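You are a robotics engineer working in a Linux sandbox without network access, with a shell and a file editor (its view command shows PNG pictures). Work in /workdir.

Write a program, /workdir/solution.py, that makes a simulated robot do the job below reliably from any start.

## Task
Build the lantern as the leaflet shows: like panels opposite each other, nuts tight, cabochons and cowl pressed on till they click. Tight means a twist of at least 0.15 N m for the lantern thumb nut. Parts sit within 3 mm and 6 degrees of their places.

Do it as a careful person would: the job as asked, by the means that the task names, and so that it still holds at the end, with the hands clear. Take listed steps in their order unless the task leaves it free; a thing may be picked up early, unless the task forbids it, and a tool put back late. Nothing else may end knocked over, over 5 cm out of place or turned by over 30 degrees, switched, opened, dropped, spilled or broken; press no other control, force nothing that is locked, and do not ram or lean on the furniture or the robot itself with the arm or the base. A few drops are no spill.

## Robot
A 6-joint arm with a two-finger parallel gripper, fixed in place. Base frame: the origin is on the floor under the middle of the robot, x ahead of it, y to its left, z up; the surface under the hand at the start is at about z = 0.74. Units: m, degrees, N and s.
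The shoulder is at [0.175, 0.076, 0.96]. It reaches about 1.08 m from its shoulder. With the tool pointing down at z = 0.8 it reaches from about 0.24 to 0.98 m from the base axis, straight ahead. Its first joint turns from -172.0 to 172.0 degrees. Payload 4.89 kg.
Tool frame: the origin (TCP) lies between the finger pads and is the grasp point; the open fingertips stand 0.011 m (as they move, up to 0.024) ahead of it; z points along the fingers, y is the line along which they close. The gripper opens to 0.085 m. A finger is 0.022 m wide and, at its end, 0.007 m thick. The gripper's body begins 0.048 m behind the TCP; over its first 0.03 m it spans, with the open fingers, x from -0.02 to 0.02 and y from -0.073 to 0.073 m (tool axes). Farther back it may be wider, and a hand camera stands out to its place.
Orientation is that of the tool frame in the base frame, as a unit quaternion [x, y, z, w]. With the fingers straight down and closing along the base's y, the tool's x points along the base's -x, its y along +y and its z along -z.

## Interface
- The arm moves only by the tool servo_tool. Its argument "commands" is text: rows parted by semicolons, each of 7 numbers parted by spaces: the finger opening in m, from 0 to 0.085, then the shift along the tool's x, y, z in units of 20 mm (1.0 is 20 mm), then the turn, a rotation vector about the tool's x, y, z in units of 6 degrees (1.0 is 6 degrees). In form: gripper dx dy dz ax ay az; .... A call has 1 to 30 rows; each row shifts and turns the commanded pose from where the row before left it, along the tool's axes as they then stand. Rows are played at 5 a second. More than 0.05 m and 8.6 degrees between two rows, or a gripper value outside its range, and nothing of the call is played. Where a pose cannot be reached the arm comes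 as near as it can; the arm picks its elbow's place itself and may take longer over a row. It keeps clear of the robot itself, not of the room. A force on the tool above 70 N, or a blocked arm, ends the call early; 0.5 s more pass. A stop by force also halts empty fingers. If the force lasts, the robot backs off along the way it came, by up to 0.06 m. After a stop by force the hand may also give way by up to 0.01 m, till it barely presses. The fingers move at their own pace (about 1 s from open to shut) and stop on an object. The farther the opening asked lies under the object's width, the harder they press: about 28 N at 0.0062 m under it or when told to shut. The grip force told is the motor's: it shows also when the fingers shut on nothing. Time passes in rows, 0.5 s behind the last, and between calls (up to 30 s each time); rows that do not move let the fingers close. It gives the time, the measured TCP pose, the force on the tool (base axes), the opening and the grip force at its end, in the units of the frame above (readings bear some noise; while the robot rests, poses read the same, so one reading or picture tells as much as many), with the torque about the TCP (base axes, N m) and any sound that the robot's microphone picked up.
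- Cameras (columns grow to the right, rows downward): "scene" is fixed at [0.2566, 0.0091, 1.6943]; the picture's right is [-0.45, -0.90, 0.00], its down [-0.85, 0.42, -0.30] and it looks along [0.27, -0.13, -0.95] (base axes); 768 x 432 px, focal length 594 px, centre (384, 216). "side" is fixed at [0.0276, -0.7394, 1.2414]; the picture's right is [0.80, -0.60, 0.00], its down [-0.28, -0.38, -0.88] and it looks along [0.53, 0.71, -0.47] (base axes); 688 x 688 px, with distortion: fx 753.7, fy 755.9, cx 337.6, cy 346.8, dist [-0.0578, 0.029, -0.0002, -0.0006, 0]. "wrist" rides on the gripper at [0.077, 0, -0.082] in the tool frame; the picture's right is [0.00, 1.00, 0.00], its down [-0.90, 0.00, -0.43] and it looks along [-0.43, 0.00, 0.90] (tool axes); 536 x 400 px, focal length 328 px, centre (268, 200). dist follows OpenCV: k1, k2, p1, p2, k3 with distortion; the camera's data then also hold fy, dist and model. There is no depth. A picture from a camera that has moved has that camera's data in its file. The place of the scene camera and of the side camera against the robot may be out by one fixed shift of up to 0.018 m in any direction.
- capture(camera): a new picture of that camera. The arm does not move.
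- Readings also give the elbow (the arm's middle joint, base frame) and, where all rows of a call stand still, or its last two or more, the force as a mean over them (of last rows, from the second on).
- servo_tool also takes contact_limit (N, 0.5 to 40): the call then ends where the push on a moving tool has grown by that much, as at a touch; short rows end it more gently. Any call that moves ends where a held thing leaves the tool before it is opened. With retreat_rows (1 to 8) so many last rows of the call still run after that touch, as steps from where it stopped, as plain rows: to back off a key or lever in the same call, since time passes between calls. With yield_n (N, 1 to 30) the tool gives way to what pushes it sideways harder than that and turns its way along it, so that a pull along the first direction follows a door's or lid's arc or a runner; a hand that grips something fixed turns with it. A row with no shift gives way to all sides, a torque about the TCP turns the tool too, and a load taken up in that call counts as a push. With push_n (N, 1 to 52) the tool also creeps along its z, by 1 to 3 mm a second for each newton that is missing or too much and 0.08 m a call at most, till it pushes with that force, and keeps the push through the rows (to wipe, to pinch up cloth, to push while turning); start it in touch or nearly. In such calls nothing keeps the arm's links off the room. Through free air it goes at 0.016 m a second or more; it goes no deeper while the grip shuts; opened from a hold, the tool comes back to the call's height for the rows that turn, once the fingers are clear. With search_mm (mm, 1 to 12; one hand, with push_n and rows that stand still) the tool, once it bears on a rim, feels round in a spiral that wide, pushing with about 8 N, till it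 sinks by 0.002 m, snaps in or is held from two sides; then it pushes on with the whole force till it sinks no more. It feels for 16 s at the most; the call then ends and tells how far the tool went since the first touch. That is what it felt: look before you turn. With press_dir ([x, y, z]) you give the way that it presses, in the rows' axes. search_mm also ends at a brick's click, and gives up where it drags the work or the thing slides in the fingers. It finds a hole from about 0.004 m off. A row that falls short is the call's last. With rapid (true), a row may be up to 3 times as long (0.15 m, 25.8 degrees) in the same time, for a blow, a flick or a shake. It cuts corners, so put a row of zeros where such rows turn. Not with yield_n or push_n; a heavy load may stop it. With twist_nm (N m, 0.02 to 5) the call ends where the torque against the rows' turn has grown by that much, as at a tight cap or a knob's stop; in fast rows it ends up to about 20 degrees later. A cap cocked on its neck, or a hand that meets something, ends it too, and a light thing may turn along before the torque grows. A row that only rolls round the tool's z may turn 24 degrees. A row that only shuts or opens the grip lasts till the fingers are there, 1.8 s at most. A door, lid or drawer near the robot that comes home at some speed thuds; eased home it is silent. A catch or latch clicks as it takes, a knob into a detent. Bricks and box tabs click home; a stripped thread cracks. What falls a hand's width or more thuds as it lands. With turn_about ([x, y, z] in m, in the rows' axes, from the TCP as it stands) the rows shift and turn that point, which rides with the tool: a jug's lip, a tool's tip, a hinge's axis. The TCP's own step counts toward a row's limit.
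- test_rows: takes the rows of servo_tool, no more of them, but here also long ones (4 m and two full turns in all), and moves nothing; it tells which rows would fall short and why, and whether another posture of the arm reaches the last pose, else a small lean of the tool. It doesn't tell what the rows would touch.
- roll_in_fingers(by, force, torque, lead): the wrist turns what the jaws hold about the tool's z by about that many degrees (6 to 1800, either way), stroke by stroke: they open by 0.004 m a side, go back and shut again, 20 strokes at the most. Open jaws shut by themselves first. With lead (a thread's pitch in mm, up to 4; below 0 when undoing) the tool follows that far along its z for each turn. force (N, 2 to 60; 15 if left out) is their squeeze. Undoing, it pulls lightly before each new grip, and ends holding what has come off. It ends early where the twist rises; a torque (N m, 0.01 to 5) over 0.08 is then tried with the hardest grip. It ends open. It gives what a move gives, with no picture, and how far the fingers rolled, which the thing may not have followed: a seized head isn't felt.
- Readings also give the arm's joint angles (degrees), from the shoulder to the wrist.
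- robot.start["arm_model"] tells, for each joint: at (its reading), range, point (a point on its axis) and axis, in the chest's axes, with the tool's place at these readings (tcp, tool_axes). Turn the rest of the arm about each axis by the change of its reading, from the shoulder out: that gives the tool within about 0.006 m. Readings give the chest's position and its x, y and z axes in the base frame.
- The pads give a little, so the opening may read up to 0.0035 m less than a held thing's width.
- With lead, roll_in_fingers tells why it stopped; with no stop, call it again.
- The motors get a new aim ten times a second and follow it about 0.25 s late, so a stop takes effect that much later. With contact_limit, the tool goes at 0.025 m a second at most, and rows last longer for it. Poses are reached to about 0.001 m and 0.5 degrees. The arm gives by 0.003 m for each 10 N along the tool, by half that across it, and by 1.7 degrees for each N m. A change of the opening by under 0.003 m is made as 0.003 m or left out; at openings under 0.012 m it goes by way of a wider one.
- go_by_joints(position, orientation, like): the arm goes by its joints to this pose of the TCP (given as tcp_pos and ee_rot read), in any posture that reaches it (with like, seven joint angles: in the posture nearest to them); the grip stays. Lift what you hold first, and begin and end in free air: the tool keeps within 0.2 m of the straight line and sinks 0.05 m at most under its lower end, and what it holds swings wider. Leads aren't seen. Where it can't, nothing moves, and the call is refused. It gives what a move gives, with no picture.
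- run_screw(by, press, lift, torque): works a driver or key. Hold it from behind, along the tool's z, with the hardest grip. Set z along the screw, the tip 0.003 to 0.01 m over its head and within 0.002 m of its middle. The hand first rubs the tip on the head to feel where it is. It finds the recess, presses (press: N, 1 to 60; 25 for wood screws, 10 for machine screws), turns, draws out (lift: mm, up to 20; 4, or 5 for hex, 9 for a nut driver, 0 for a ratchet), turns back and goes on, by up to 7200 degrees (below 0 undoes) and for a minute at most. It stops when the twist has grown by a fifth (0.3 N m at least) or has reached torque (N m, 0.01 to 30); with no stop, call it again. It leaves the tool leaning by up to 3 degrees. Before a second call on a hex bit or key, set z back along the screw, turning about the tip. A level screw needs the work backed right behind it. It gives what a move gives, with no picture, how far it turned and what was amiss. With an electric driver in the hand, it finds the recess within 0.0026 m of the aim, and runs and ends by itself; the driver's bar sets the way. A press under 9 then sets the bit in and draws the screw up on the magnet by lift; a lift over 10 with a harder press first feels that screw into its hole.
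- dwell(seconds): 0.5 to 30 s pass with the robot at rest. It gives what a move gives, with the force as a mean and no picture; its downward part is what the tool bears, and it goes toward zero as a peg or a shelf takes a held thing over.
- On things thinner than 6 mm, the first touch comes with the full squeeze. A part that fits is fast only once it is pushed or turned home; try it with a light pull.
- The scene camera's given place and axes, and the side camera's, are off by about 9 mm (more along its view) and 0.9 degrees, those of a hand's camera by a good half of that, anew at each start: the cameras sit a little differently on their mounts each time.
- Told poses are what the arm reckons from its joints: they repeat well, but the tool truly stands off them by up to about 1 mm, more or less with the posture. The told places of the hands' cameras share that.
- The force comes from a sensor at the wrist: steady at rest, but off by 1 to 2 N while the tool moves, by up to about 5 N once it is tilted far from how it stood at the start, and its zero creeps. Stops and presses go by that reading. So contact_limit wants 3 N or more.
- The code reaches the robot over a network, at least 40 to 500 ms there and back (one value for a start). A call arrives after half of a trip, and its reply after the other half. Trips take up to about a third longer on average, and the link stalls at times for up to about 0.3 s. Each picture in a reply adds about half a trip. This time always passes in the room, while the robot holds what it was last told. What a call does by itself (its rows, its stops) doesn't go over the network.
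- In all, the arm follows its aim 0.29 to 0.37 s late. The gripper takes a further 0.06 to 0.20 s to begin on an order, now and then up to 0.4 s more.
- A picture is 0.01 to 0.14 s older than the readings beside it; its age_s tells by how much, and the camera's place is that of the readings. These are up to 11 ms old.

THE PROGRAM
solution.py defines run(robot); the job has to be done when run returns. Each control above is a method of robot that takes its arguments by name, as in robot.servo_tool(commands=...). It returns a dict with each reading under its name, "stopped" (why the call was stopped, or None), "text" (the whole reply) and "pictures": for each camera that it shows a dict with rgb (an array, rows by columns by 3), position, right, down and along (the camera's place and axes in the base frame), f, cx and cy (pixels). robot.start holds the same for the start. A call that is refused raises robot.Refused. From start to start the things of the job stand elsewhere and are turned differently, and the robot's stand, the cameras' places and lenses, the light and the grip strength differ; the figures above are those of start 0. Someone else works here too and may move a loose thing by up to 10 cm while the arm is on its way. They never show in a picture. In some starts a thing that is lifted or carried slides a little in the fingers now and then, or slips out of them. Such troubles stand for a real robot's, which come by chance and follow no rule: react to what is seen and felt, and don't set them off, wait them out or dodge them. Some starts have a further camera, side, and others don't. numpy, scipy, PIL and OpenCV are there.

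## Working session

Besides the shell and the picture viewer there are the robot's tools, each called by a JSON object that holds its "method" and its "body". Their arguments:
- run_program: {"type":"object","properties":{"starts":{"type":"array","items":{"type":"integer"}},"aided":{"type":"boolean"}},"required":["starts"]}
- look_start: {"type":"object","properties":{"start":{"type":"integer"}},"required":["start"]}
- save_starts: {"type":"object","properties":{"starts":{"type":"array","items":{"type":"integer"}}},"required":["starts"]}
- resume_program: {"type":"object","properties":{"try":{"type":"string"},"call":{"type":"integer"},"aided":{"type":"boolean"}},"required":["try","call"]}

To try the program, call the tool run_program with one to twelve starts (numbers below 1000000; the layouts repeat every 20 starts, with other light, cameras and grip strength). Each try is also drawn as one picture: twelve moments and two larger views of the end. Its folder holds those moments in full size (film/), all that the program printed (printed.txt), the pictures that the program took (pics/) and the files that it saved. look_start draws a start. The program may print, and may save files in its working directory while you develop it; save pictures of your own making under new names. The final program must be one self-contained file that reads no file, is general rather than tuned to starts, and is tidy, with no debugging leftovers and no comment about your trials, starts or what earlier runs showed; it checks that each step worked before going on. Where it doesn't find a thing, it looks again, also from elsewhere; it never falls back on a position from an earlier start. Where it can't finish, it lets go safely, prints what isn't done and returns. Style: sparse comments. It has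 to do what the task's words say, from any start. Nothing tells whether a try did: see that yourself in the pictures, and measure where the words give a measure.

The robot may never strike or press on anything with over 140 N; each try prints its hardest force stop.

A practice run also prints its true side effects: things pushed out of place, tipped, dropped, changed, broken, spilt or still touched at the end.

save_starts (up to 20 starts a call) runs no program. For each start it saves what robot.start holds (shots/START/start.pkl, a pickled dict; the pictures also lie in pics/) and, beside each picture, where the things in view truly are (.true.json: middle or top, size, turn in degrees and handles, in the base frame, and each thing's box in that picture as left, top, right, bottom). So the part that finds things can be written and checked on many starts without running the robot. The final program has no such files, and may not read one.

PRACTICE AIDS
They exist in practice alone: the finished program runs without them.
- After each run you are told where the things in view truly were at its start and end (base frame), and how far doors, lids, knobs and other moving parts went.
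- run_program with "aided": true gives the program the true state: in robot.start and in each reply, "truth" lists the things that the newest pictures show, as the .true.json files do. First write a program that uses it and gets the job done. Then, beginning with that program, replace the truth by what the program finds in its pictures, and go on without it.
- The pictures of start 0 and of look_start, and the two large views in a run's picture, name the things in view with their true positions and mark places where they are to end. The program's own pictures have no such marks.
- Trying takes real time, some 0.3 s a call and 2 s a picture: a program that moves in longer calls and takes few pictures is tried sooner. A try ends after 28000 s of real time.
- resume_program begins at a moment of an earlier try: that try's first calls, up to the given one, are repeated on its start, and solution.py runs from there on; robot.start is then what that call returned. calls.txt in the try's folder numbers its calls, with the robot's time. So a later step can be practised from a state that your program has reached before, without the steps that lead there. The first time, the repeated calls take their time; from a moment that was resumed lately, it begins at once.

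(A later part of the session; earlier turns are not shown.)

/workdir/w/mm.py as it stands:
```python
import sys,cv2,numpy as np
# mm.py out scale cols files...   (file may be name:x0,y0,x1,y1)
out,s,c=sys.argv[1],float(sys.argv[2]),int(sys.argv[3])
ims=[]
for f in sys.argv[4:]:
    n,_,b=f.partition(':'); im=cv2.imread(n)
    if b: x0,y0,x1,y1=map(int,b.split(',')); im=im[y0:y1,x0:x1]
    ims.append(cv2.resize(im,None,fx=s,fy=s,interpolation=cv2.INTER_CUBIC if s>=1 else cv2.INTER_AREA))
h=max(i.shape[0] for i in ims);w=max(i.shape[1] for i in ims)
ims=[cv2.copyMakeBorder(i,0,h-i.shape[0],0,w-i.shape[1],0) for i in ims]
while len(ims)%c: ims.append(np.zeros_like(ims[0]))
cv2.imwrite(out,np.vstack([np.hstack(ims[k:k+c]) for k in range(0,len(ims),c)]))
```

{"method": "run_program", "body": {"starts": [0]}}

```text
start 0: the program ran to its end; ended at 44 s after 35 calls; force stops 0; side effects: none; picture: runs/004_start0/film.png
truly, at the start (base frame, m): lantern base middle [0.491, -0.146, 0.796], turned -90.0 degrees; grooved post middle [0.556, 0.196, 0.788], turned -90.0 degrees; grooved post middle [0.556, 0.142, 0.788], turned -90.0 degrees; grooved post middle [0.556, 0.088, 0.788], turned -90.0 degrees; grooved post middle [0.556, 0.034, 0.788], turned -90.0 degrees; brass lantern panel middle [0.406, 0.172, 0.785], turned -90.0 degrees; brass lantern panel middle [0.476, 0.058, 0.785], turned -90.0 degrees; copper lantern panel middle [0.406, 0.058, 0.785], turned -90.0 degrees; copper lantern panel middle [0.476, 0.172, 0.785], turned -90.0 degrees; candle cup middle [0.492, -0.438, 0.754], turned -90.0 degrees; tea light middle [0.554, -0.412, 0.762], turned 173.0 degrees; lantern roof middle [0.538, -0.312, 0.765], turned -90.0 degrees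; lantern thumb nut middle [0.5, -0.03, 0.747], turned 95.0 degrees; resin cabochon middle [0.392, -0.307, 0.762], turned 124.0 degrees; lantern thumb nut middle [0.428, -0.318, 0.761], turned -90.0 degrees; resin cabochon middle [0.362, -0.362, 0.762], turned -90.0 degrees
truly, at the end (base frame, m): lantern base middle [0.491, -0.146, 0.796], turned -90.0 degrees; grooved post middle [0.556, 0.196, 0.788], turned -90.0 degrees; grooved post middle [0.556, 0.142, 0.788], turned -90.0 degrees; grooved post middle [0.556, 0.088, 0.788], turned -90.0 degrees; grooved post middle [0.556, 0.034, 0.788], turned -90.0 degrees; brass lantern panel middle [0.406, 0.172, 0.785], turned -90.0 degrees; brass lantern panel middle [0.476, 0.058, 0.785], turned -90.0 degrees; copper lantern panel middle [0.406, 0.058, 0.785], turned -90.0 degrees; copper lantern panel middle [0.476, 0.172, 0.785], turned -90.0 degrees; candle cup middle [0.492, -0.438, 0.754], turned -90.0 degrees; tea light middle [0.554, -0.412, 0.762], turned 173.0 degrees; lantern roof middle [0.538, -0.312, 0.765], turned -90.0 degrees; lantern thumb nut middle [0.5, -0.03, 0.747], turned 95.0 degrees; resin cabochon middle [0.392, -0.307, 0.762], turned 124.0 degrees; lantern thumb nut middle [0.428, -0.318, 0.761], turned -90.0 degrees; resin cabochon middle [0.362, -0.362, 0.762], turned -90.0 degrees
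0.04, 0.0] w 0.0852 0.0 None []
5mm z t 24.8 [0.4996, -0.1462, 0.9196] [ 0.  0. -0.] F [0.0, 1.0, 0.1] [-0.17, 0.01, 0.0] w 0.0852 0.1 None []
5mm z t 26.0 [0.4997, -0.1464, 0.9145] [ 0.    0.11 -0.  ] F [0.1, 0.8, -0.6] [-0.13, 0.02, 0.01] w 0.0852 0.1 None []
5mm z t 27.2 [0.4999, -0.1464, 0.9095] [ 0.  0. -0.] F [0.2, 0.7, 0.1] [-0.1, 0.03, 0.02] w 0.0852 0.1 None []
5mm z cl t 28.3 [0.4997, -0.1463, 0.9044] [ 0.  0. -0.] F [-0.1, 0.5, -0.1] [-0.07, -0.01, 0.01] w 0.0852 0.1 None []
5mm z cl t 29.5 [0.4995, -0.1465, 0.8995] [ 0.    0.11 -0.  ] F [-0.4, 0.9, -0.2] [-0.13, -0.06, 0.0] w 0.0852 0.1 None []
dwell t 31.3 [0.4996, -0.1465, 0.8995] [ 0.  0. -0.] F [-0.4, 0.9, -0.2] [-0.15, -0.04, 0.0] w 0.0852 0.0 None ['mean force: [-0.36, 0.94, -0.1]']
dwell t 33.1 [0.4995, -0.1465, 0.8995] [ 0.  0. -0.] F [-0.4, 0.9, -0.1] [-0.14, -0.05, 0.0] w 0.0852 0.2 None ['mean force: [-0.41, 0.94, -0.11]']
{'stopped': None, 'text': 't: 33.1\ntcp_pos: [0.4995, -0.1465, 0.8995]\nee_rot: [0.0, 1.0, 0.0, 0.0]\nft_force: [-0.4, 0.9, -0.1]\nmean force: [-0.41, 0.94, -0.11]\nft_torque: [-0.14, -0.05, 0.0]\nwidth: 0.0852\ngrasp_force: 0.2\njoint angles: [-35.2, 4.8, 0.0, 123.3, 128.1, 90.0, -35.2]\nelbow: [0.0931, -0.0149, 1.3839]\nchest position: [0.0, 0.0001, 0.96]\nchest axes: [[1.0, 0.0, 0.0], [0.0, 1.0, 0.0], [0.0, 0.0, 1.0]]', 't': 33.1, 'tcp_pos': [0.4995, -0.1465, 0.8995], 'ee_rot': [0.0, 1.0, 0.0, 0.0], 'ft_force': [-0.4, 0.9, -0.1], 'mean force': [-0.41, 0.94, -0.11], 'ft_torque': [-0.14, -0.05, 0.0], 'width': 0.0852, 'grasp_force': 0.2, 'joint angles': [-35.2, 4.8, 0.0, 123.3, 128.1, 90.0, -35.2], 'elbow': [0.0931, -0.0149, 1.3839], 'chest position': [0.0, 0.0001, 0.96], 'chest axes': [[1.0, 0.0, 0.0], [0.0, 1.0, 0.0], [0.0, 0.0, 1.0]], 'pictures': {}}
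grip t 34.9 [0.4995, -0.1465, 0.8995] [ 0.  0. -0.] F [-0.3, 0.8, 0.0] [-0.12, -0.04, 0.0] w 0.0604 0.1 None ['mean force: [-0.43, 0.9, -0.11]']
grip t 37.2 [0.4996, -0.1465, 0.8995] [ 0.  0. -0.] F [-0.4, 0.8, -0.3] [-0.12, -0.05, 0.0] w 0.0405 0.0 None ['mean force: [-0.49, 0.91, -0.13]']
grip t 39.4 [0.4995, -0.1465, 0.8995] [ 0.  0. -0.] F [-0.6, 0.8, 0.2] [-0.13, -0.08, 0.01] w 0.0204 0.1 None ['mean force: [-0.52, 0.9, -0.1]']
grip t 41.4 [0.4995, -0.1465, 0.8995] [ 0.  0. -0.] F [-0.5, 0.8, 0.1] [-0.13, -0.07, 0.0] w 0.01 0.1 None ['mean force: [-0.51, 0.87, -0.03]']
grip t 43.4 [0.4996, -0.1465, 0.8995] [ 0.  0. -0.] F [-0.4, 0.8, 0.0] [-0.14, -0.06, 0.0] w 0.0 20.9 None ['mean force: [-0.55, 0.89, -0.07]']
```

View /workdir/w/a.png

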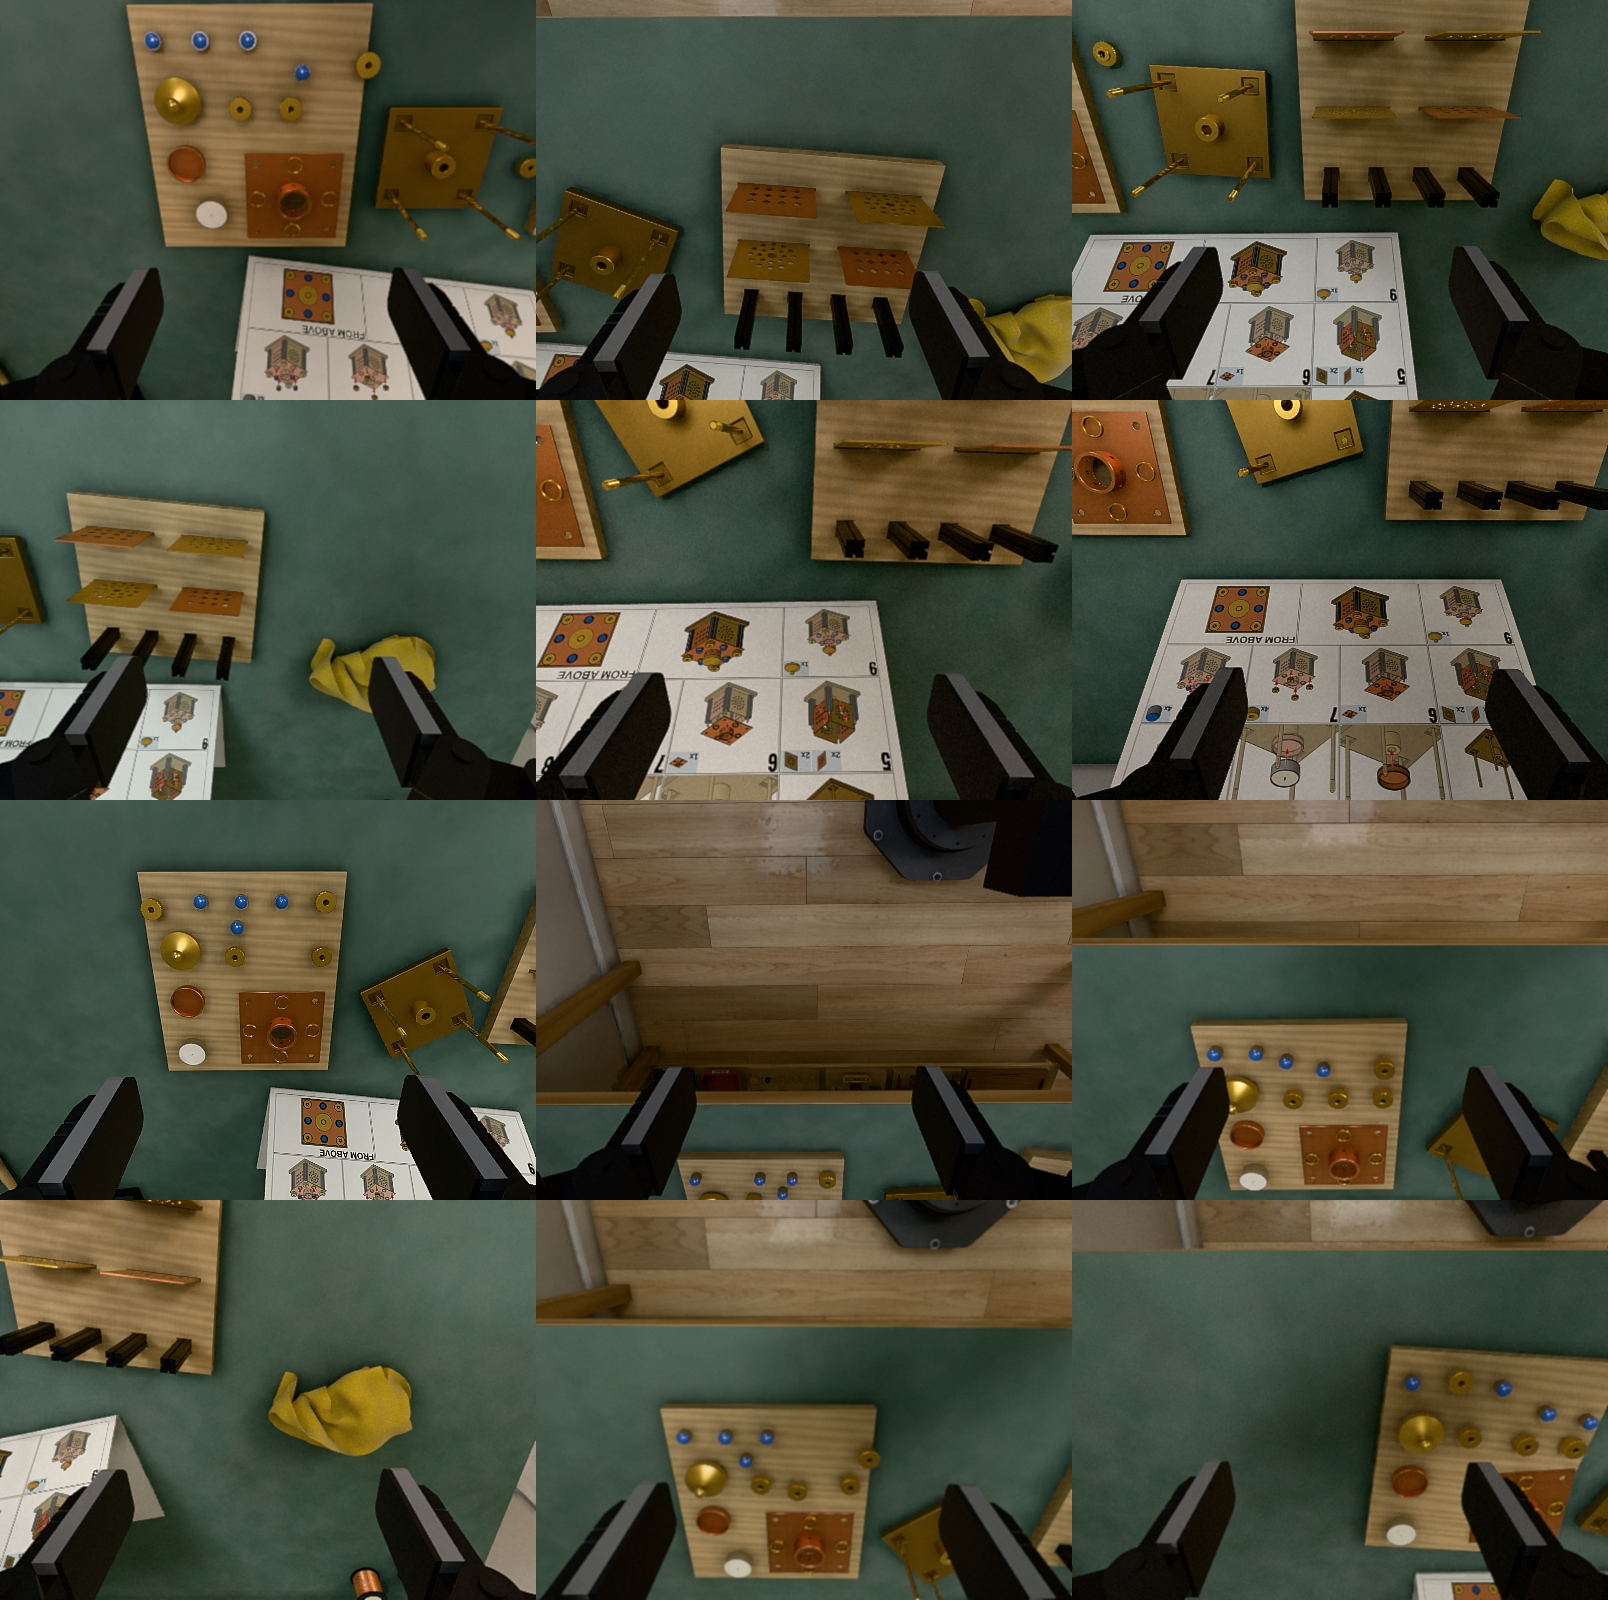

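```bash
cd /workdir; cut -c1-120 runs/004_start0/printed.txt | head -24; python3 - <<'E'
import json,glob
for f in sorted(glob.glob('runs/004_start0/pics/*wrist.json')): print(open(f).read())
E
cd runs/004_start0; python3 /workdir/w/mm.py /workdir/w/a.png 1 3 g60.png g40.png g20.png g10.png g0.png
```

```text
mv [ 0.5   -0.146  0.93 ] t 2.5 [0.4998, -0.1464, 0.9297] [ 0.  0. -0.] F [-0.5, 0.5, -0.1] [-0.08, -0.07, 0.0] w 0.0852
mv [ 0.5   -0.146  0.93 ] t 3.7 [0.5002, -0.1454, 0.93] [ 0.    0.11 -0.  ] F [-0.5, 0.2, 0.2] [-0.05, -0.07, 0.01] w 0.
mv [ 0.5   -0.146  0.93 ] t 4.8 [0.4997, -0.1464, 0.93] [ 0.  0. -0.] F [-0.5, 0.5, 0.2] [-0.09, -0.07, 0.01] w 0.0852 0
mv [ 0.5   -0.146  0.93 ] t 6.0 [0.5002, -0.1455, 0.93] [ 0.    0.11 -0.  ] F [-0.4, 0.4, 0.0] [-0.08, -0.06, 0.0] w 0.0
mv [ 0.5   -0.146  0.93 ] t 7.2 [0.4996, -0.1464, 0.9299] [ 0.    0.11 -0.  ] F [-0.5, 0.6, -0.2] [-0.1, -0.06, 0.0] w 0
mv [ 0.5   -0.146  0.93 ] t 8.3 [0.5007, -0.1459, 0.9307] [ 0.    0.11 -0.  ] F [-0.5, 0.6, -0.7] [-0.1, -0.07, 0.0] w 0
mv [ 0.5   -0.146  0.93 ] t 9.5 [0.4995, -0.1457, 0.9296] [-0.   -0.34 -0.23] F [0.0, 0.5, -0.5] [-0.08, 0.01, 0.0] w 0.
mv [ 0.5   -0.146  0.93 ] t 11.1 [0.5004, -0.1464, 0.9298] [ 0.    0.11 -0.  ] F [-1.1, 0.6, -0.8] [-0.09, -0.15, 0.01] 
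mv [ 0.5   -0.146  0.93 ] t 12.7 [0.4994, -0.1456, 0.9308] [ 0.   -0.23  0.46] F [0.1, 0.4, -0.7] [-0.07, 0.03, 0.0] w 0
mv [ 0.5   -0.146  0.93 ] t 14.3 [0.5005, -0.1463, 0.9299] [ 0.  0. -0.] F [0.0, 0.5, -0.3] [-0.07, 0.01, 0.0] w 0.0852 
still t 15.5 [0.5005, -0.1463, 0.9299] [ 0.  0. -0.] F [-0.1, 0.5, -0.1] [-0.08, 0.0, -0.01] w 0.0852 0.0 None ['mean fo
still t 16.6 [0.5005, -0.1463, 0.9299] [ 0.  0. -0.] F [-0.1, 0.7, 0.0] [-0.12, 0.0, 0.01] w 0.0852 0.0 None ['mean forc
still t 17.8 [0.5005, -0.1463, 0.9299] [ 0.  0. -0.] F [-0.1, 0.6, 0.0] [-0.1, -0.01, 0.0] w 0.0852 0.1 None ['mean forc
0.2mm t 19.0 [0.5005, -0.1463, 0.9299] [ 0.  0. -0.] F [-0.2, 0.8, 0.0] [-0.13, -0.02, 0.0] w 0.0852 0.0 None []
0.2mm t 20.1 [0.5005, -0.1463, 0.9299] [ 0.  0. -0.] F [0.1, 0.6, 0.1] [-0.1, 0.03, 0.0] w 0.0852 0.0 None []
0.2mm t 21.3 [0.5005, -0.1463, 0.9299] [ 0.  0. -0.] F [0.2, 0.5, 0.0] [-0.09, 0.03, 0.0] w 0.0852 0.1 None []
0.2mm t 22.5 [0.4996, -0.1465, 0.9298] [ 0.  0. -0.] F [0.0, 0.7, -0.3] [-0.11, 0.01, 0.0] w 0.0852 0.2 None []
5mm z t 23.6 [0.4997, -0.1462, 0.9247] [ 0.  0. -0.] F [-0.3, 0.9, 0.1] [-0.13, -0.04, 0.0] w 0.0852 0.0 None []
5mm z t 24.8 [0.4996, -0.1462, 0.9196] [ 0.  0. -0.] F [0.0, 1.0, 0.1] [-0.17, 0.01, 0.0] w 0.0852 0.1 None []
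5mm z t 26.0 [0.4997, -0.1464, 0.9145] [ 0.    0.11 -0.  ] F [0.1, 0.8, -0.6] [-0.13, 0.02, 0.01] w 0.0852 0.1 None []
5mm z t 27.2 [0.4999, -0.1464, 0.9095] [ 0.  0. -0.] F [0.2, 0.7, 0.1] [-0.1, 0.03, 0.02] w 0.0852 0.1 None []
5mm z cl t 28.3 [0.4997, -0.1463, 0.9044] [ 0.  0. -0.] F [-0.1, 0.5, -0.1] [-0.07, -0.01, 0.01] w 0.0852 0.1 None []
5mm z cl t 29.5 [0.4995, -0.1465, 0.8995] [ 0.    0.11 -0.  ] F [-0.4, 0.9, -0.2] [-0.13, -0.06, 0.0] w 0.0852 0.1 None 
dwell t 31.3 [0.4996, -0.1465, 0.8995] [ 0.  0. -0.] F [-0.4, 0.9, -0.2] [-0.15, -0.04, 0.0] w 0.0852 0.0 None ['mean fo
{"position": [0.3689, -0.3379, 1.1195], "right": [0.0011, 1.0, 0.0004], "down": [0.9032, -0.0013, 0.4292], "along": [0.4292, -0.0001, -0.9032], "f": 327.8, "cx": 268.0, "cy": 200.0, "age_s": 0.025}
{"position": [0.4224, -0.1464, 0.9815], "right": [0.0013, 1.0, 0.0002], "down": [0.9031, -0.0013, 0.4294], "along": [0.4294, -0.0004, -0.9031], "f": 327.8, "cx": 268.0, "cy": 200.0, "age_s": 0.047}
{"position": [0.4224, -0.1464, 0.9814], "right": [0.0013, 1.0, 0.0002], "down": [0.9031, -0.0013, 0.4294], "along": [0.4294, -0.0004, -0.9031], "f": 327.8, "cx": 268.0, "cy": 200.0, "age_s": 0.042}
{"position": [0.4224, -0.1464, 0.9814], "right": [0.0013, 1.0, 0.0002], "down": [0.9031, -0.0013, 0.4294], "along": [0.4294, -0.0004, -0.9031], "f": 327.8, "cx": 268.0, "cy": 200.0, "age_s": 0.05}
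{"position": [0.4224, -0.1464, 0.9815], "right": [0.0013, 1.0, 0.0002], "down": [0.9031, -0.0013, 0.4294], "along": [0.4294, -0.0004, -0.9031], "f": 327.8, "cx": 268.0, "cy": 200.0, "age_s": 0.026}
{"position": [0.4224, -0.1464, 0.9814], "right": [0.0013, 1.0, 0.0002], "down": [0.9031, -0.0013, 0.4294], "along": [0.4294, -0.0004, -0.9031], "f": 327.8, "cx": 268.0, "cy": 200.0, "age_s": 0.032}
```

View /workdir/w/a.png

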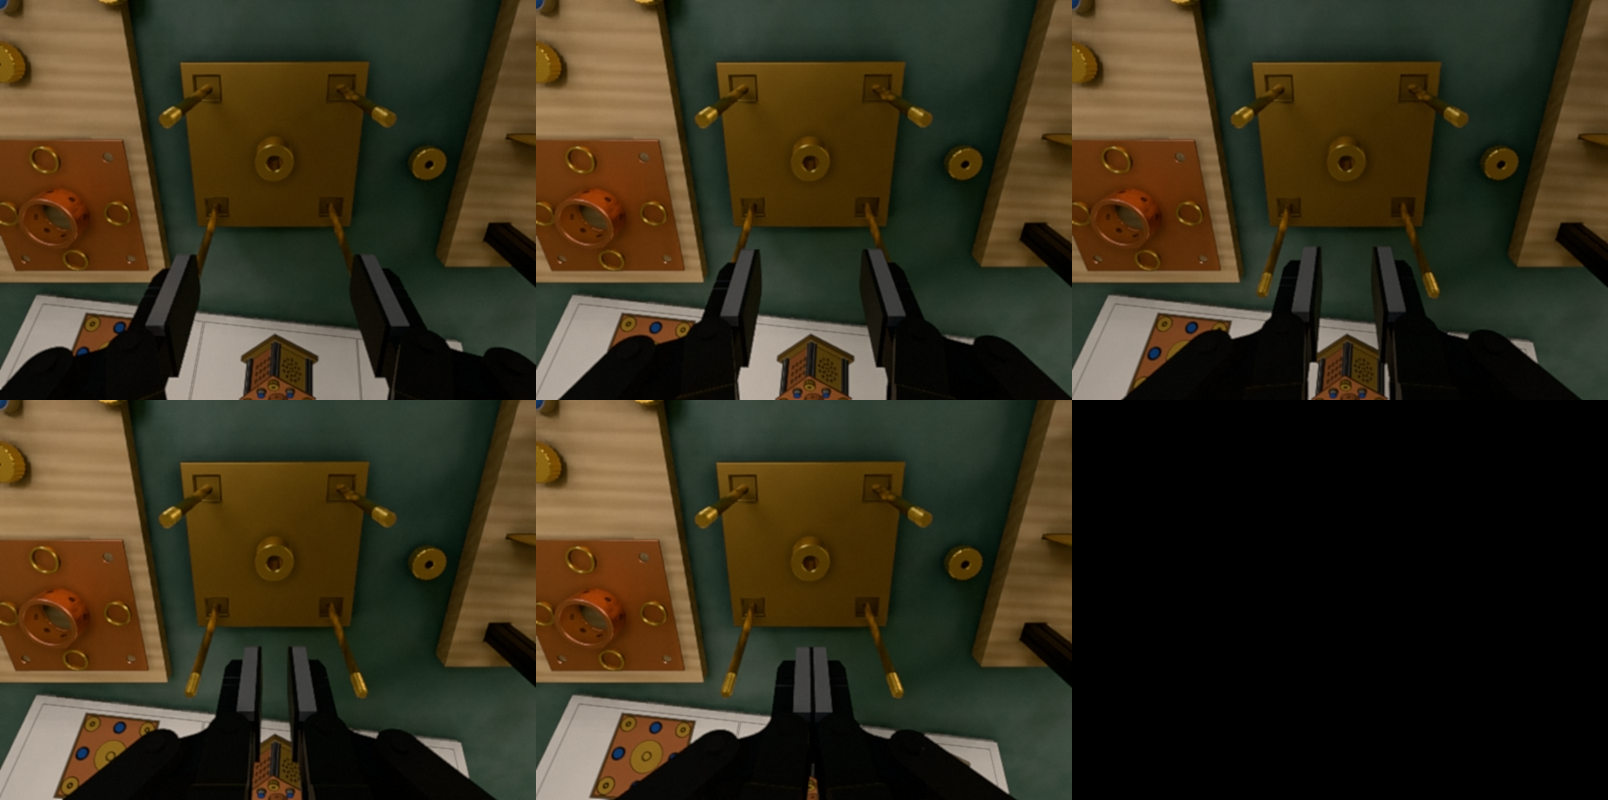

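```bash
cd /workdir; cat > w/geo.py <<'E'
import pickle,numpy as np,cv2
from scipy.spatial.transform import Rotation as Rot
from scipy.optimize import least_squares
np.set_printoptions(precision=4,suppress=True,linewidth=200)
def load(f): return {e['tag']:e for e in pickle.load(open(f,'rb'))}
def campose(pic,he):
    Rc=np.array([pic['right'],pic['down'],pic['along']]).T
    u,_,vt=np.linalg.svd(Rc); Rc=u@vt
    return np.array(pic['position'])+Rc@he[:3], Rc@Rot.from_rotvec(he[3:6]).as_matrix()
def proj(pic,he,P):
    c,R=campose(pic,he); q=(P-c)@R
    f=pic['f']*(1+(he[6] if len(he)>6 else 0))
    return np.stack([pic['cx']-.5+f*q[...,0]/q[...,2],pic['cy']-.5+f*q[...,1]/q[...,2]],-1)
def circle(c,r,n=48):
    a=np.arange(n)*2*np.pi/n
    return np.array(c)+r*np.stack([np.cos(a),np.sin(a),0*a],1),np.stack([-np.sin(a),np.cos(a),0*a],1)
def seg(a,b,n=12,m=0.1):
    a=np.array(a,float);b=np.array(b,float);t=np.linspace(m,1-m,n)[:,None]
    return a+(b-a)*t,np.tile((b-a)/np.linalg.norm(b-a),(n,1))
def square(c,h,n=12,m=0.1):
    k=[np.array(c)+h*np.array([x,y,0]) for x,y in((1,1),(-1,1),(-1,-1),(1,-1))]
    return cat([seg(k[i],k[(i+1)%4],n,m) for i in range(4)])
def sil(c,r,z0,z1,eye,n=10):
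    d=eye[:2]-np.array(c[:2]);D=np.linalg.norm(d);a=np.arctan2(d[1],d[0]);b=np.arccos(min(r/D,1))
    return cat([seg([c[0]+r*np.cos(a+s*b),c[1]+r*np.sin(a+s*b),z0],[c[0]+r*np.cos(a+s*b),c[1]+r*np.sin(a+s*b),z1],n) for s in(1,-1)])
def cat(l): return np.vstack([a for a,b in l]),np.vstack([b for a,b in l])
def search(img,uv,nrm,rng):
    s=np.arange(-rng-1,rng+1.01,0.25); tg=np.stack([nrm[:,1],-nrm[:,0]],1); pr=0
    for k in(-1,0,1):
        q=(uv+k*tg)[:,None]+s[None,:,None]*nrm[:,None]
        pr=pr+cv2.remap(img,q[...,0].astype('f4'),q[...,1].astype('f4'),cv2.INTER_CUBIC)/3
    g=np.linalg.norm(pr[:,8:]-pr[:,:-8],axis=2); s=s[4:-4]
    pk=np.zeros(g.shape,bool); pk[:,1:-1]=(g[:,1:-1]>=g[:,:-2])&(g[:,1:-1]>g[:,2:])
    sc=np.where(pk,g*np.exp(-.5*(s/rng)**2),0); i=sc.argmax(1); r=np.arange(len(i))
    ok=(sc[r,i]>8)&(uv[:,0]>3)&(uv[:,0]<532)&(uv[:,1]>3)&(uv[:,1]<396)&~((uv[:,1]>262)&((uv[:,0]<170)|(uv[:,0]>382)))
    return s[i],ok
def fit(views,model,par,free,ranges=(6,4,2,1.5,1.5),verbose=True):
    par=dict(par); keys=list(free)
    def un(x): return {**par,**dict(zip(keys,x))}
    HE=['hx','hy','hz','ha','hb','hc','hf']
    x=np.array([par[k] for k in keys],float)
    def pr(p,v):
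        he=np.array([p[k] for k in HE]); eye=campose(v['pic'],he)[0]
        P,T=model(p,eye,v['tag']); return proj(v['pic'],he,P),proj(v['pic'],he,P+1e-4*T)
    for rng in ranges:
        ms=[]
        for v in views:
            a,b=pr(un(x),v); t=b-a; t/=np.linalg.norm(t,axis=1)[:,None]; n=np.stack([-t[:,1],t[:,0]],1)
            d,ok=search(v['pic']['rgb'].astype('f4'),a,n,rng); ms.append((a+d[:,None]*n,n,ok))
        def res(x): 
            p=un(x); return np.concatenate([(((pr(p,v)[0]-m[0])*m[1]).sum(1))[m[2]] for v,m in zip(views,ms)])
        r=least_squares(res,x,loss='cauchy',f_scale=max(.3,rng/5),x_scale=1e-3,diff_step=None,max_nfev=12); x=r.x
    if verbose: print('med',np.median(abs(r.fun)),len(r.fun),{k:round(float(v)*1000,2) for k,v in zip(keys,x)})
    return un(x),[ (pr(un(x),v)[0],m) for v,m in zip(views,ms)]
def draw(views,out,fn,s=3,crop=None,cols=2):
    ims=[]
    for v,(uv,m) in zip(views,out):
        im=cv2.resize(v['pic']['rgb'][:,:,::-1],None,fx=s,fy=s,interpolation=cv2.INTER_CUBIC)
        im=(255*(im/255.)**.7).astype('u1')
        for p,q,ok in zip(uv,m[0],m[2]):
            cv2.circle(im,tuple(((p+.5)*s-.5).round().astype(int)),1,(0,255,0) if ok and np.linalg.norm(p-q)<.7 else (0,0,255),-1)
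        if crop: im=im[crop[1]*s:crop[3]*s,crop[0]*s:crop[2]*s]
        ims.append(im)
    while len(ims)%cols: ims.append(0*ims[0])
    cv2.imwrite(fn,np.vstack([np.hstack(ims[k:k+cols]) for k in range(0,len(ims),cols)]))
def place(P,T,x,y,z,yaw):
    R=Rot.from_euler('z',yaw).as_matrix(); return P@R.T+[x,y,z],T@R.T
C4=[(1,1),(-1,1),(-1,-1),(1,-1)]
E
cat > w/g1.py <<'E'
from geo import *
L=load('/workdir/runs/003_start0/log.pkl')
V=[L[k] for k in('base0','base1','base2','base3')]
def outline(p,eye,tag): return place(*square([0,0,0],p['half'],20),p['x'],p['y'],p['z'],p['yaw'])
par=dict(hx=0,hy=0,hz=0,ha=0,hb=0,hc=0,hf=0,x=.491,y=-.146,z=.752,yaw=0,half=.062,pk=.009,pitch=.045,rr=.003,rtop=.101,sr=.012,sh=.022,sb=.005)
HE=['hx','hy','hz','ha','hb','hc']
par,o=fit(V,outline,par,['hx','hy','hz'],(12,8))
def base(p,eye,tag):
    e=Rot.from_euler('z',-p['yaw']).apply(eye-[p['x'],p['y'],p['z']]); q=p['pitch']
    l=[square([0,0,0],p['half'],20),circle([0,0,p['sh']],p['sr']),circle([0,0,p['sh']],p['sb'],24)]
    for a,b in C4: l+=[square([a*q,b*q,0],p['pk'],4,.2),sil([a*q,b*q],p['rr'],.02,.1,e,12),circle([a*q,b*q,p['rtop']],p['rr']*.9,12)]
    return place(*cat(l),p['x'],p['y'],p['z'],p['yaw'])
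par,o=fit(V,outline,par,HE+['x','y','z','yaw'],(6,4,2))
par,o=fit(V,base,par,HE+['x','y','z','yaw','half','pk','pitch','rr','rtop','sr','sh','sb'],(4,3,2,1.5))
draw(V,o,'a.png',3,(130,70,410,360))
pickle.dump(par,open('par0.pkl','wb'))
E
cd w; time python3 g1.py
```

```text
med 0.36531269428648183 319 {'hx': -4.25, 'hy': -2.63, 'hz': -5.01}
med 0.20572306446426086 308 {'hx': -2.74, 'hy': -3.23, 'hz': -5.54, 'ha': -1.98, 'hb': -2.29, 'hc': 0.21, 'x': 490.33, 'y': -145.03, 'z': 752.71, 'yaw': 0.78}
med 0.23949299182741868 1339 {'hx': -1.81, 'hy': -2.99, 'hz': -9.63, 'ha': -1.62, 'hb': -6.29, 'hc': -0.05, 'x': 490.4, 'y': -145.19, 'z': 752.74, 'yaw': 0.02, 'half': 63.03, 'pk': 9.59, 'pitch': 45.81, 'rr': 2.83, 'rtop': 100.85, 'sr': 13.24, 'sh': 22.02, 'sb': 5.24}
real	0m4.699s
user	0m6.478s
sys	0m0.350s
```

View /workdir/w/a.png

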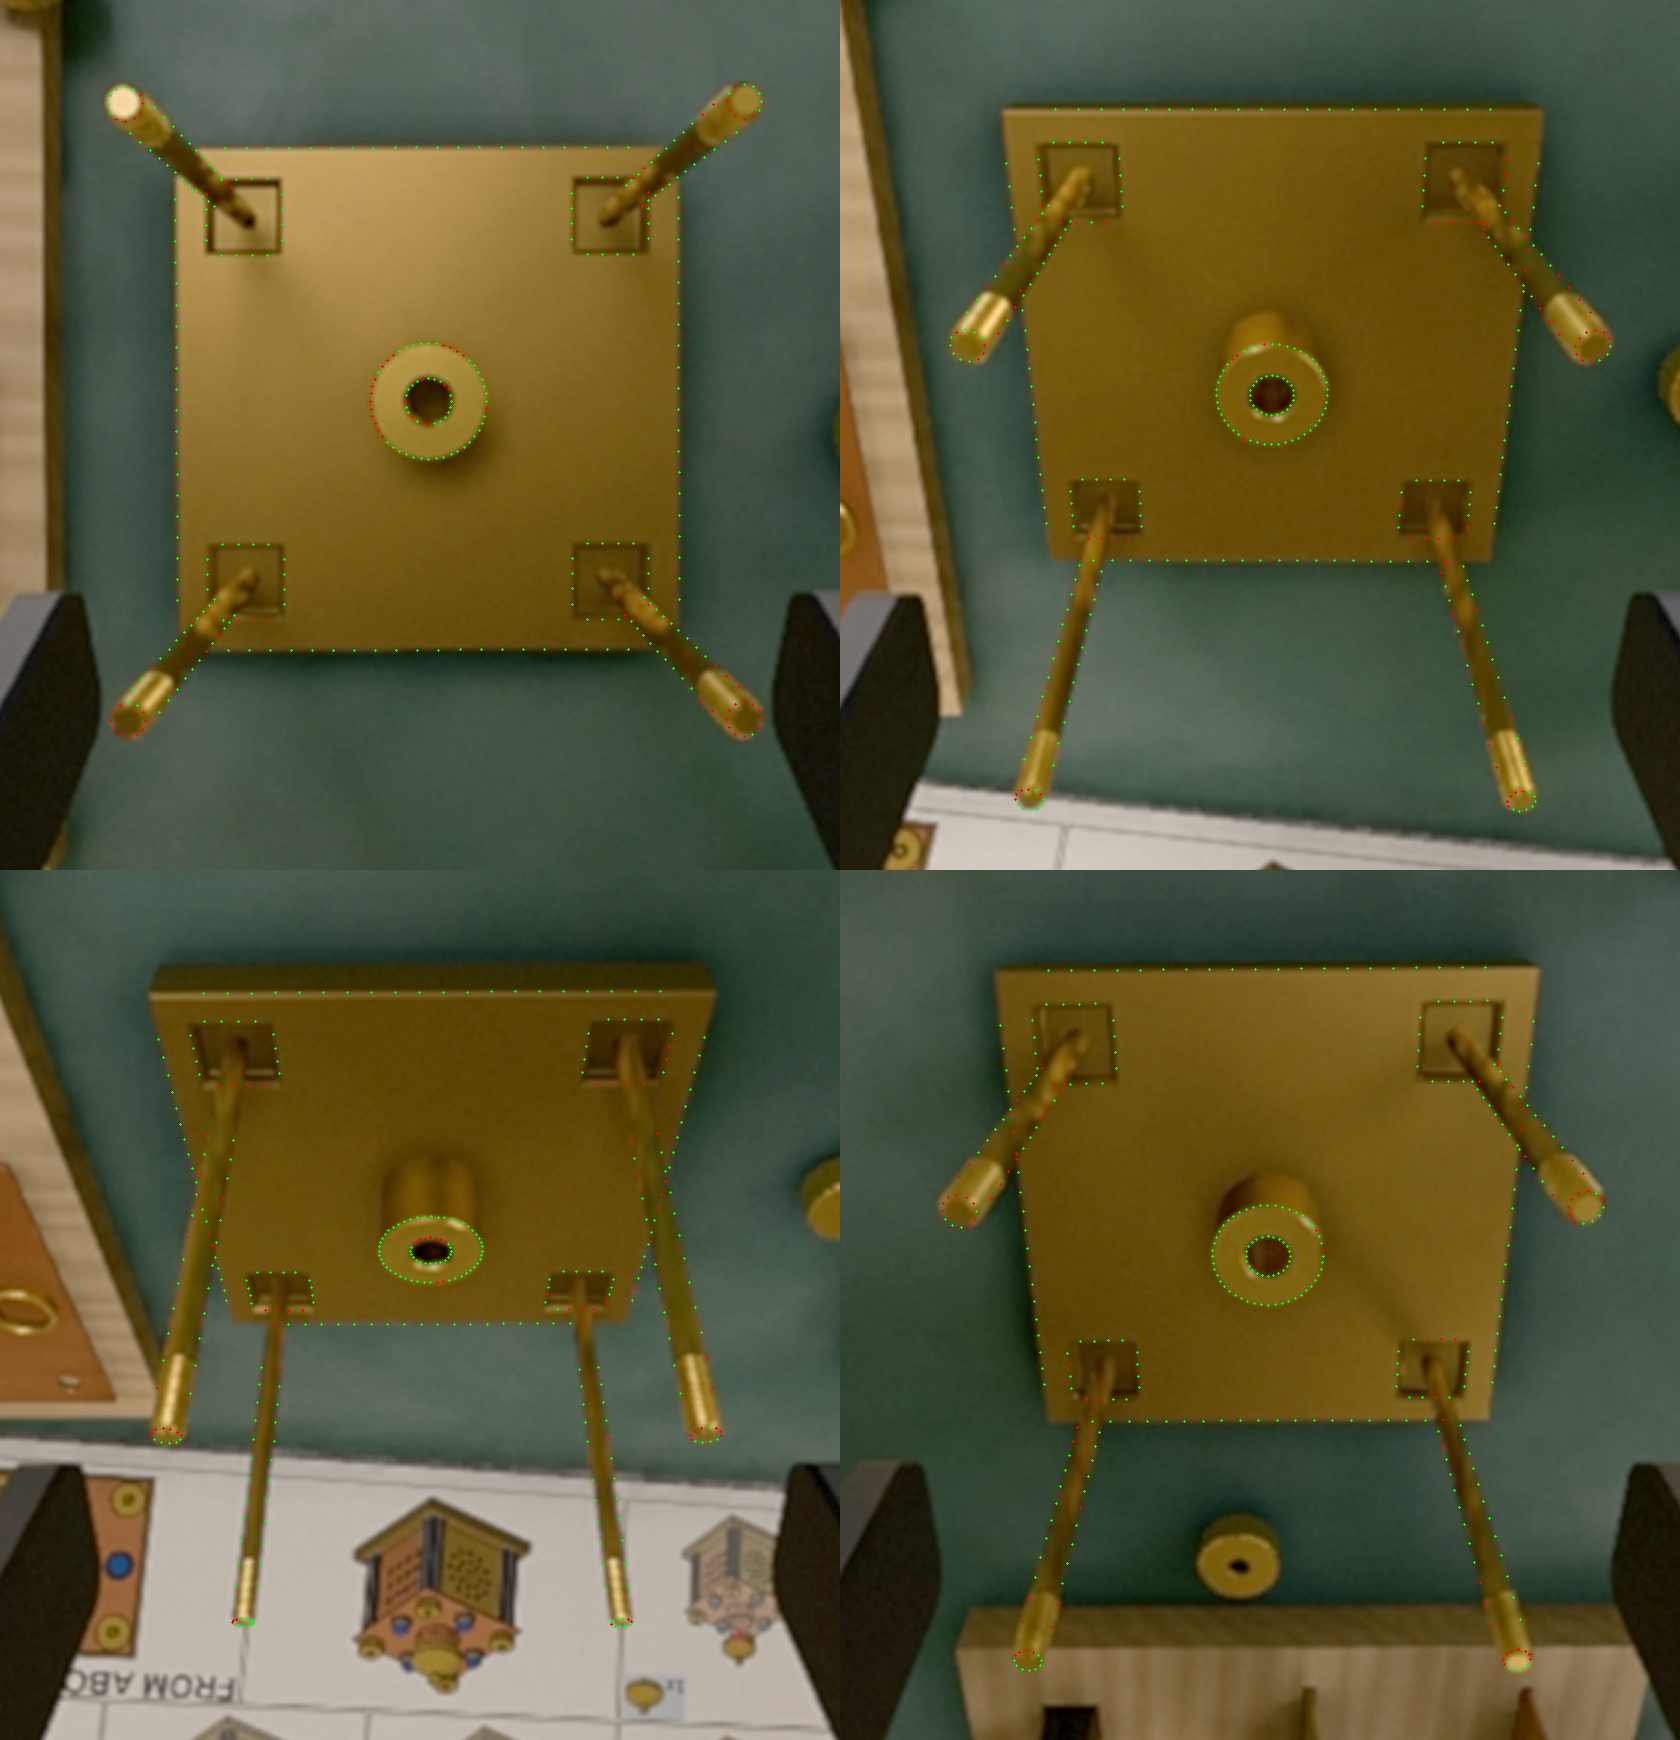

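```bash
cd /workdir/w; cat >> g1.py <<'E'
par.update(half=.062,pitch=.045,hz=-.0055)
par,o=fit(V,base,par,HE+['x','y','z','yaw','pk','rr','rtop','sr','sh','sb'],(4,3,2,1.5))
pickle.dump(par,open('par0.pkl','wb'))
for v in V: fit([v],base,par,['x','y','z','yaw'],(2,1.5))
V=[L[k] for k in('roof0','roof1','cup0','nut1')]
def roof(p,eye,tag):
    q=p['pitch']; l=[square([0,0,0],p['half'],20),circle([0,0,p['ch']],p['co']),circle([0,0,p['ch']],p['ci'])]
    for a,b in C4: l+=[circle([a*q,b*q,0],p['hr'],12)]
    for a,b in ((1,0),(0,1),(-1,0),(0,-1)): l+=[circle([a*p['bq'],b*p['bq'],p['bh']],p['bo'],16),circle([a*p['bq'],b*p['bq'],p['bh']],p['bi'],16)]
    return place(*cat(l),p['x'],p['y'],p['z'],p['yaw'])
pr={**par,**dict(x=.538,y=-.312,z=.756,half=.058,ch=.021,co=.02,ci=.0165,hr=.0037,bq=.045,bh=.002,bo=.010,bi=.0083)}
pr,o=fit(V,roof,pr,['x','y','z','yaw'],(5,3))
pr,o=fit(V,roof,pr,['x','y','z','yaw','half','pitch','ch','co','ci','hr','bq','bh','bo','bi'],(3,2,1.5))
draw(V[:2],o[:2],'a.png',3,(130,70,410,360))
def disc(p,eye,tag): return circle([p['x'],p['y'],p['z']],p['r'])
for name,tags,x,y,z,r in [('cup',('cup0','cup1','cowl1','nut1'),.492,-.438,.764,.022),('tea',('cup0','cup1','roof0','roof1'),.554,-.412,.770,.019),('nut',('nut0','nut1','cowl0','cowl1'),.428,-.318,.768,.012),('nuthole',('nut0','nut1','cowl0','cowl1'),.428,-.318,.768,.003),('cab',('nut0','nut1','cowl0','cowl1'),.362,-.362,.765,.008),('cowl',('cowl0','cowl1'),.420,-.438,.766,.023)]:
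    print(name,end=' '); fit([L[t] for t in tags],disc,{**par,**dict(x=x,y=y,z=z,r=r)},['x','y','z','r'],(6,4,2,1.5))
E
python3 g1.py; cd ../runs/003_start0; python3 - <<'E'
import cv2,numpy as np
a=cv2.imread('post0.png')[170:245,110:330]; a=cv2.resize(a,None,fx=7,fy=7,interpolation=cv2.INTER_CUBIC); a=(255*(a/255.)**.4).astype('u1')
b=cv2.imread('post1.png')[120:300,160:380]; b=cv2.resize(b,None,fx=7,fy=7,interpolation=cv2.INTER_CUBIC); b=(255*(b/255.)**.4).astype('u1')
cv2.imwrite('/workdir/w/b.png',np.vstack([a,b]))
E
```

```text
med 0.36531269428648183 319 {'hx': -4.25, 'hy': -2.63, 'hz': -5.01}
med 0.20572306446426086 308 {'hx': -2.74, 'hy': -3.23, 'hz': -5.54, 'ha': -1.98, 'hb': -2.29, 'hc': 0.21, 'x': 490.33, 'y': -145.03, 'z': 752.71, 'yaw': 0.78}
med 0.23949299182741868 1339 {'hx': -1.81, 'hy': -2.99, 'hz': -9.63, 'ha': -1.62, 'hb': -6.29, 'hc': -0.05, 'x': 490.4, 'y': -145.19, 'z': 752.74, 'yaw': 0.02, 'half': 63.03, 'pk': 9.59, 'pitch': 45.81, 'rr': 2.83, 'rtop': 100.85, 'sr': 13.24, 'sh': 22.02, 'sb': 5.24}
med 0.2516365532028707 1336 {'hx': -1.88, 'hy': -2.97, 'hz': -5.64, 'ha': -1.49, 'hb': -5.76, 'hc': -0.58, 'x': 490.37, 'y': -145.18, 'z': 753.03, 'yaw': 0.66, 'pk': 9.41, 'rr': 2.77, 'rtop': 99.3, 'sr': 13.01, 'sh': 21.73, 'sb': 5.16}
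med 0.24953261976762814 338 {'x': 490.33, 'y': -145.11, 'z': 752.44, 'yaw': 1.12}
med 0.24259042163482963 329 {'x': 490.4, 'y': -145.19, 'z': 753.03, 'yaw': 0.41}
med 0.2680804963603613 340 {'x': 490.3, 'y': -145.2, 'z': 753.1, 'yaw': -0.37}
med 0.24643911542293145 334 {'x': 490.39, 'y': -145.3, 'z': 753.31, 'yaw': 0.72}
med 0.5852264571611585 1077 {'x': 537.25, 'y': -311.78, 'z': 756.22, 'yaw': -0.28}
med 0.29337319870160067 1039 {'x': 537.2, 'y': -311.79, 'z': 756.34, 'yaw': 0.21, 'half': 57.89, 'pitch': 44.99, 'ch': 20.74, 'co': 20.2, 'ci': 17.04, 'hr': 3.6, 'bq': 44.11, 'bh': 2.9, 'bo': 9.69, 'bi': 8.74}
cup med 0.3625811937482476 130 {'x': 492.31, 'y': -437.36, 'z': 763.36, 'r': 20.98}
tea med 0.2495981347481427 179 {'x': 553.41, 'y': -411.74, 'z': 769.26, 'r': 18.38}
nut med 0.46375955959495396 170 {'x': 427.08, 'y': -317.66, 'z': 767.62, 'r': 11.97}
nuthole med 0.2430040183448986 192 {'x': 426.96, 'y': -317.74, 'z': 767.84, 'r': 3.23}
cab med 0.3397566930363991 182 {'x': 361.84, 'y': -361.68, 'z': 764.96, 'r': 7.67}
cowl med 0.22536364801650138 90 {'x': 419.4, 'y': -437.49, 'z': 767.54, 'r': 24.06}
```

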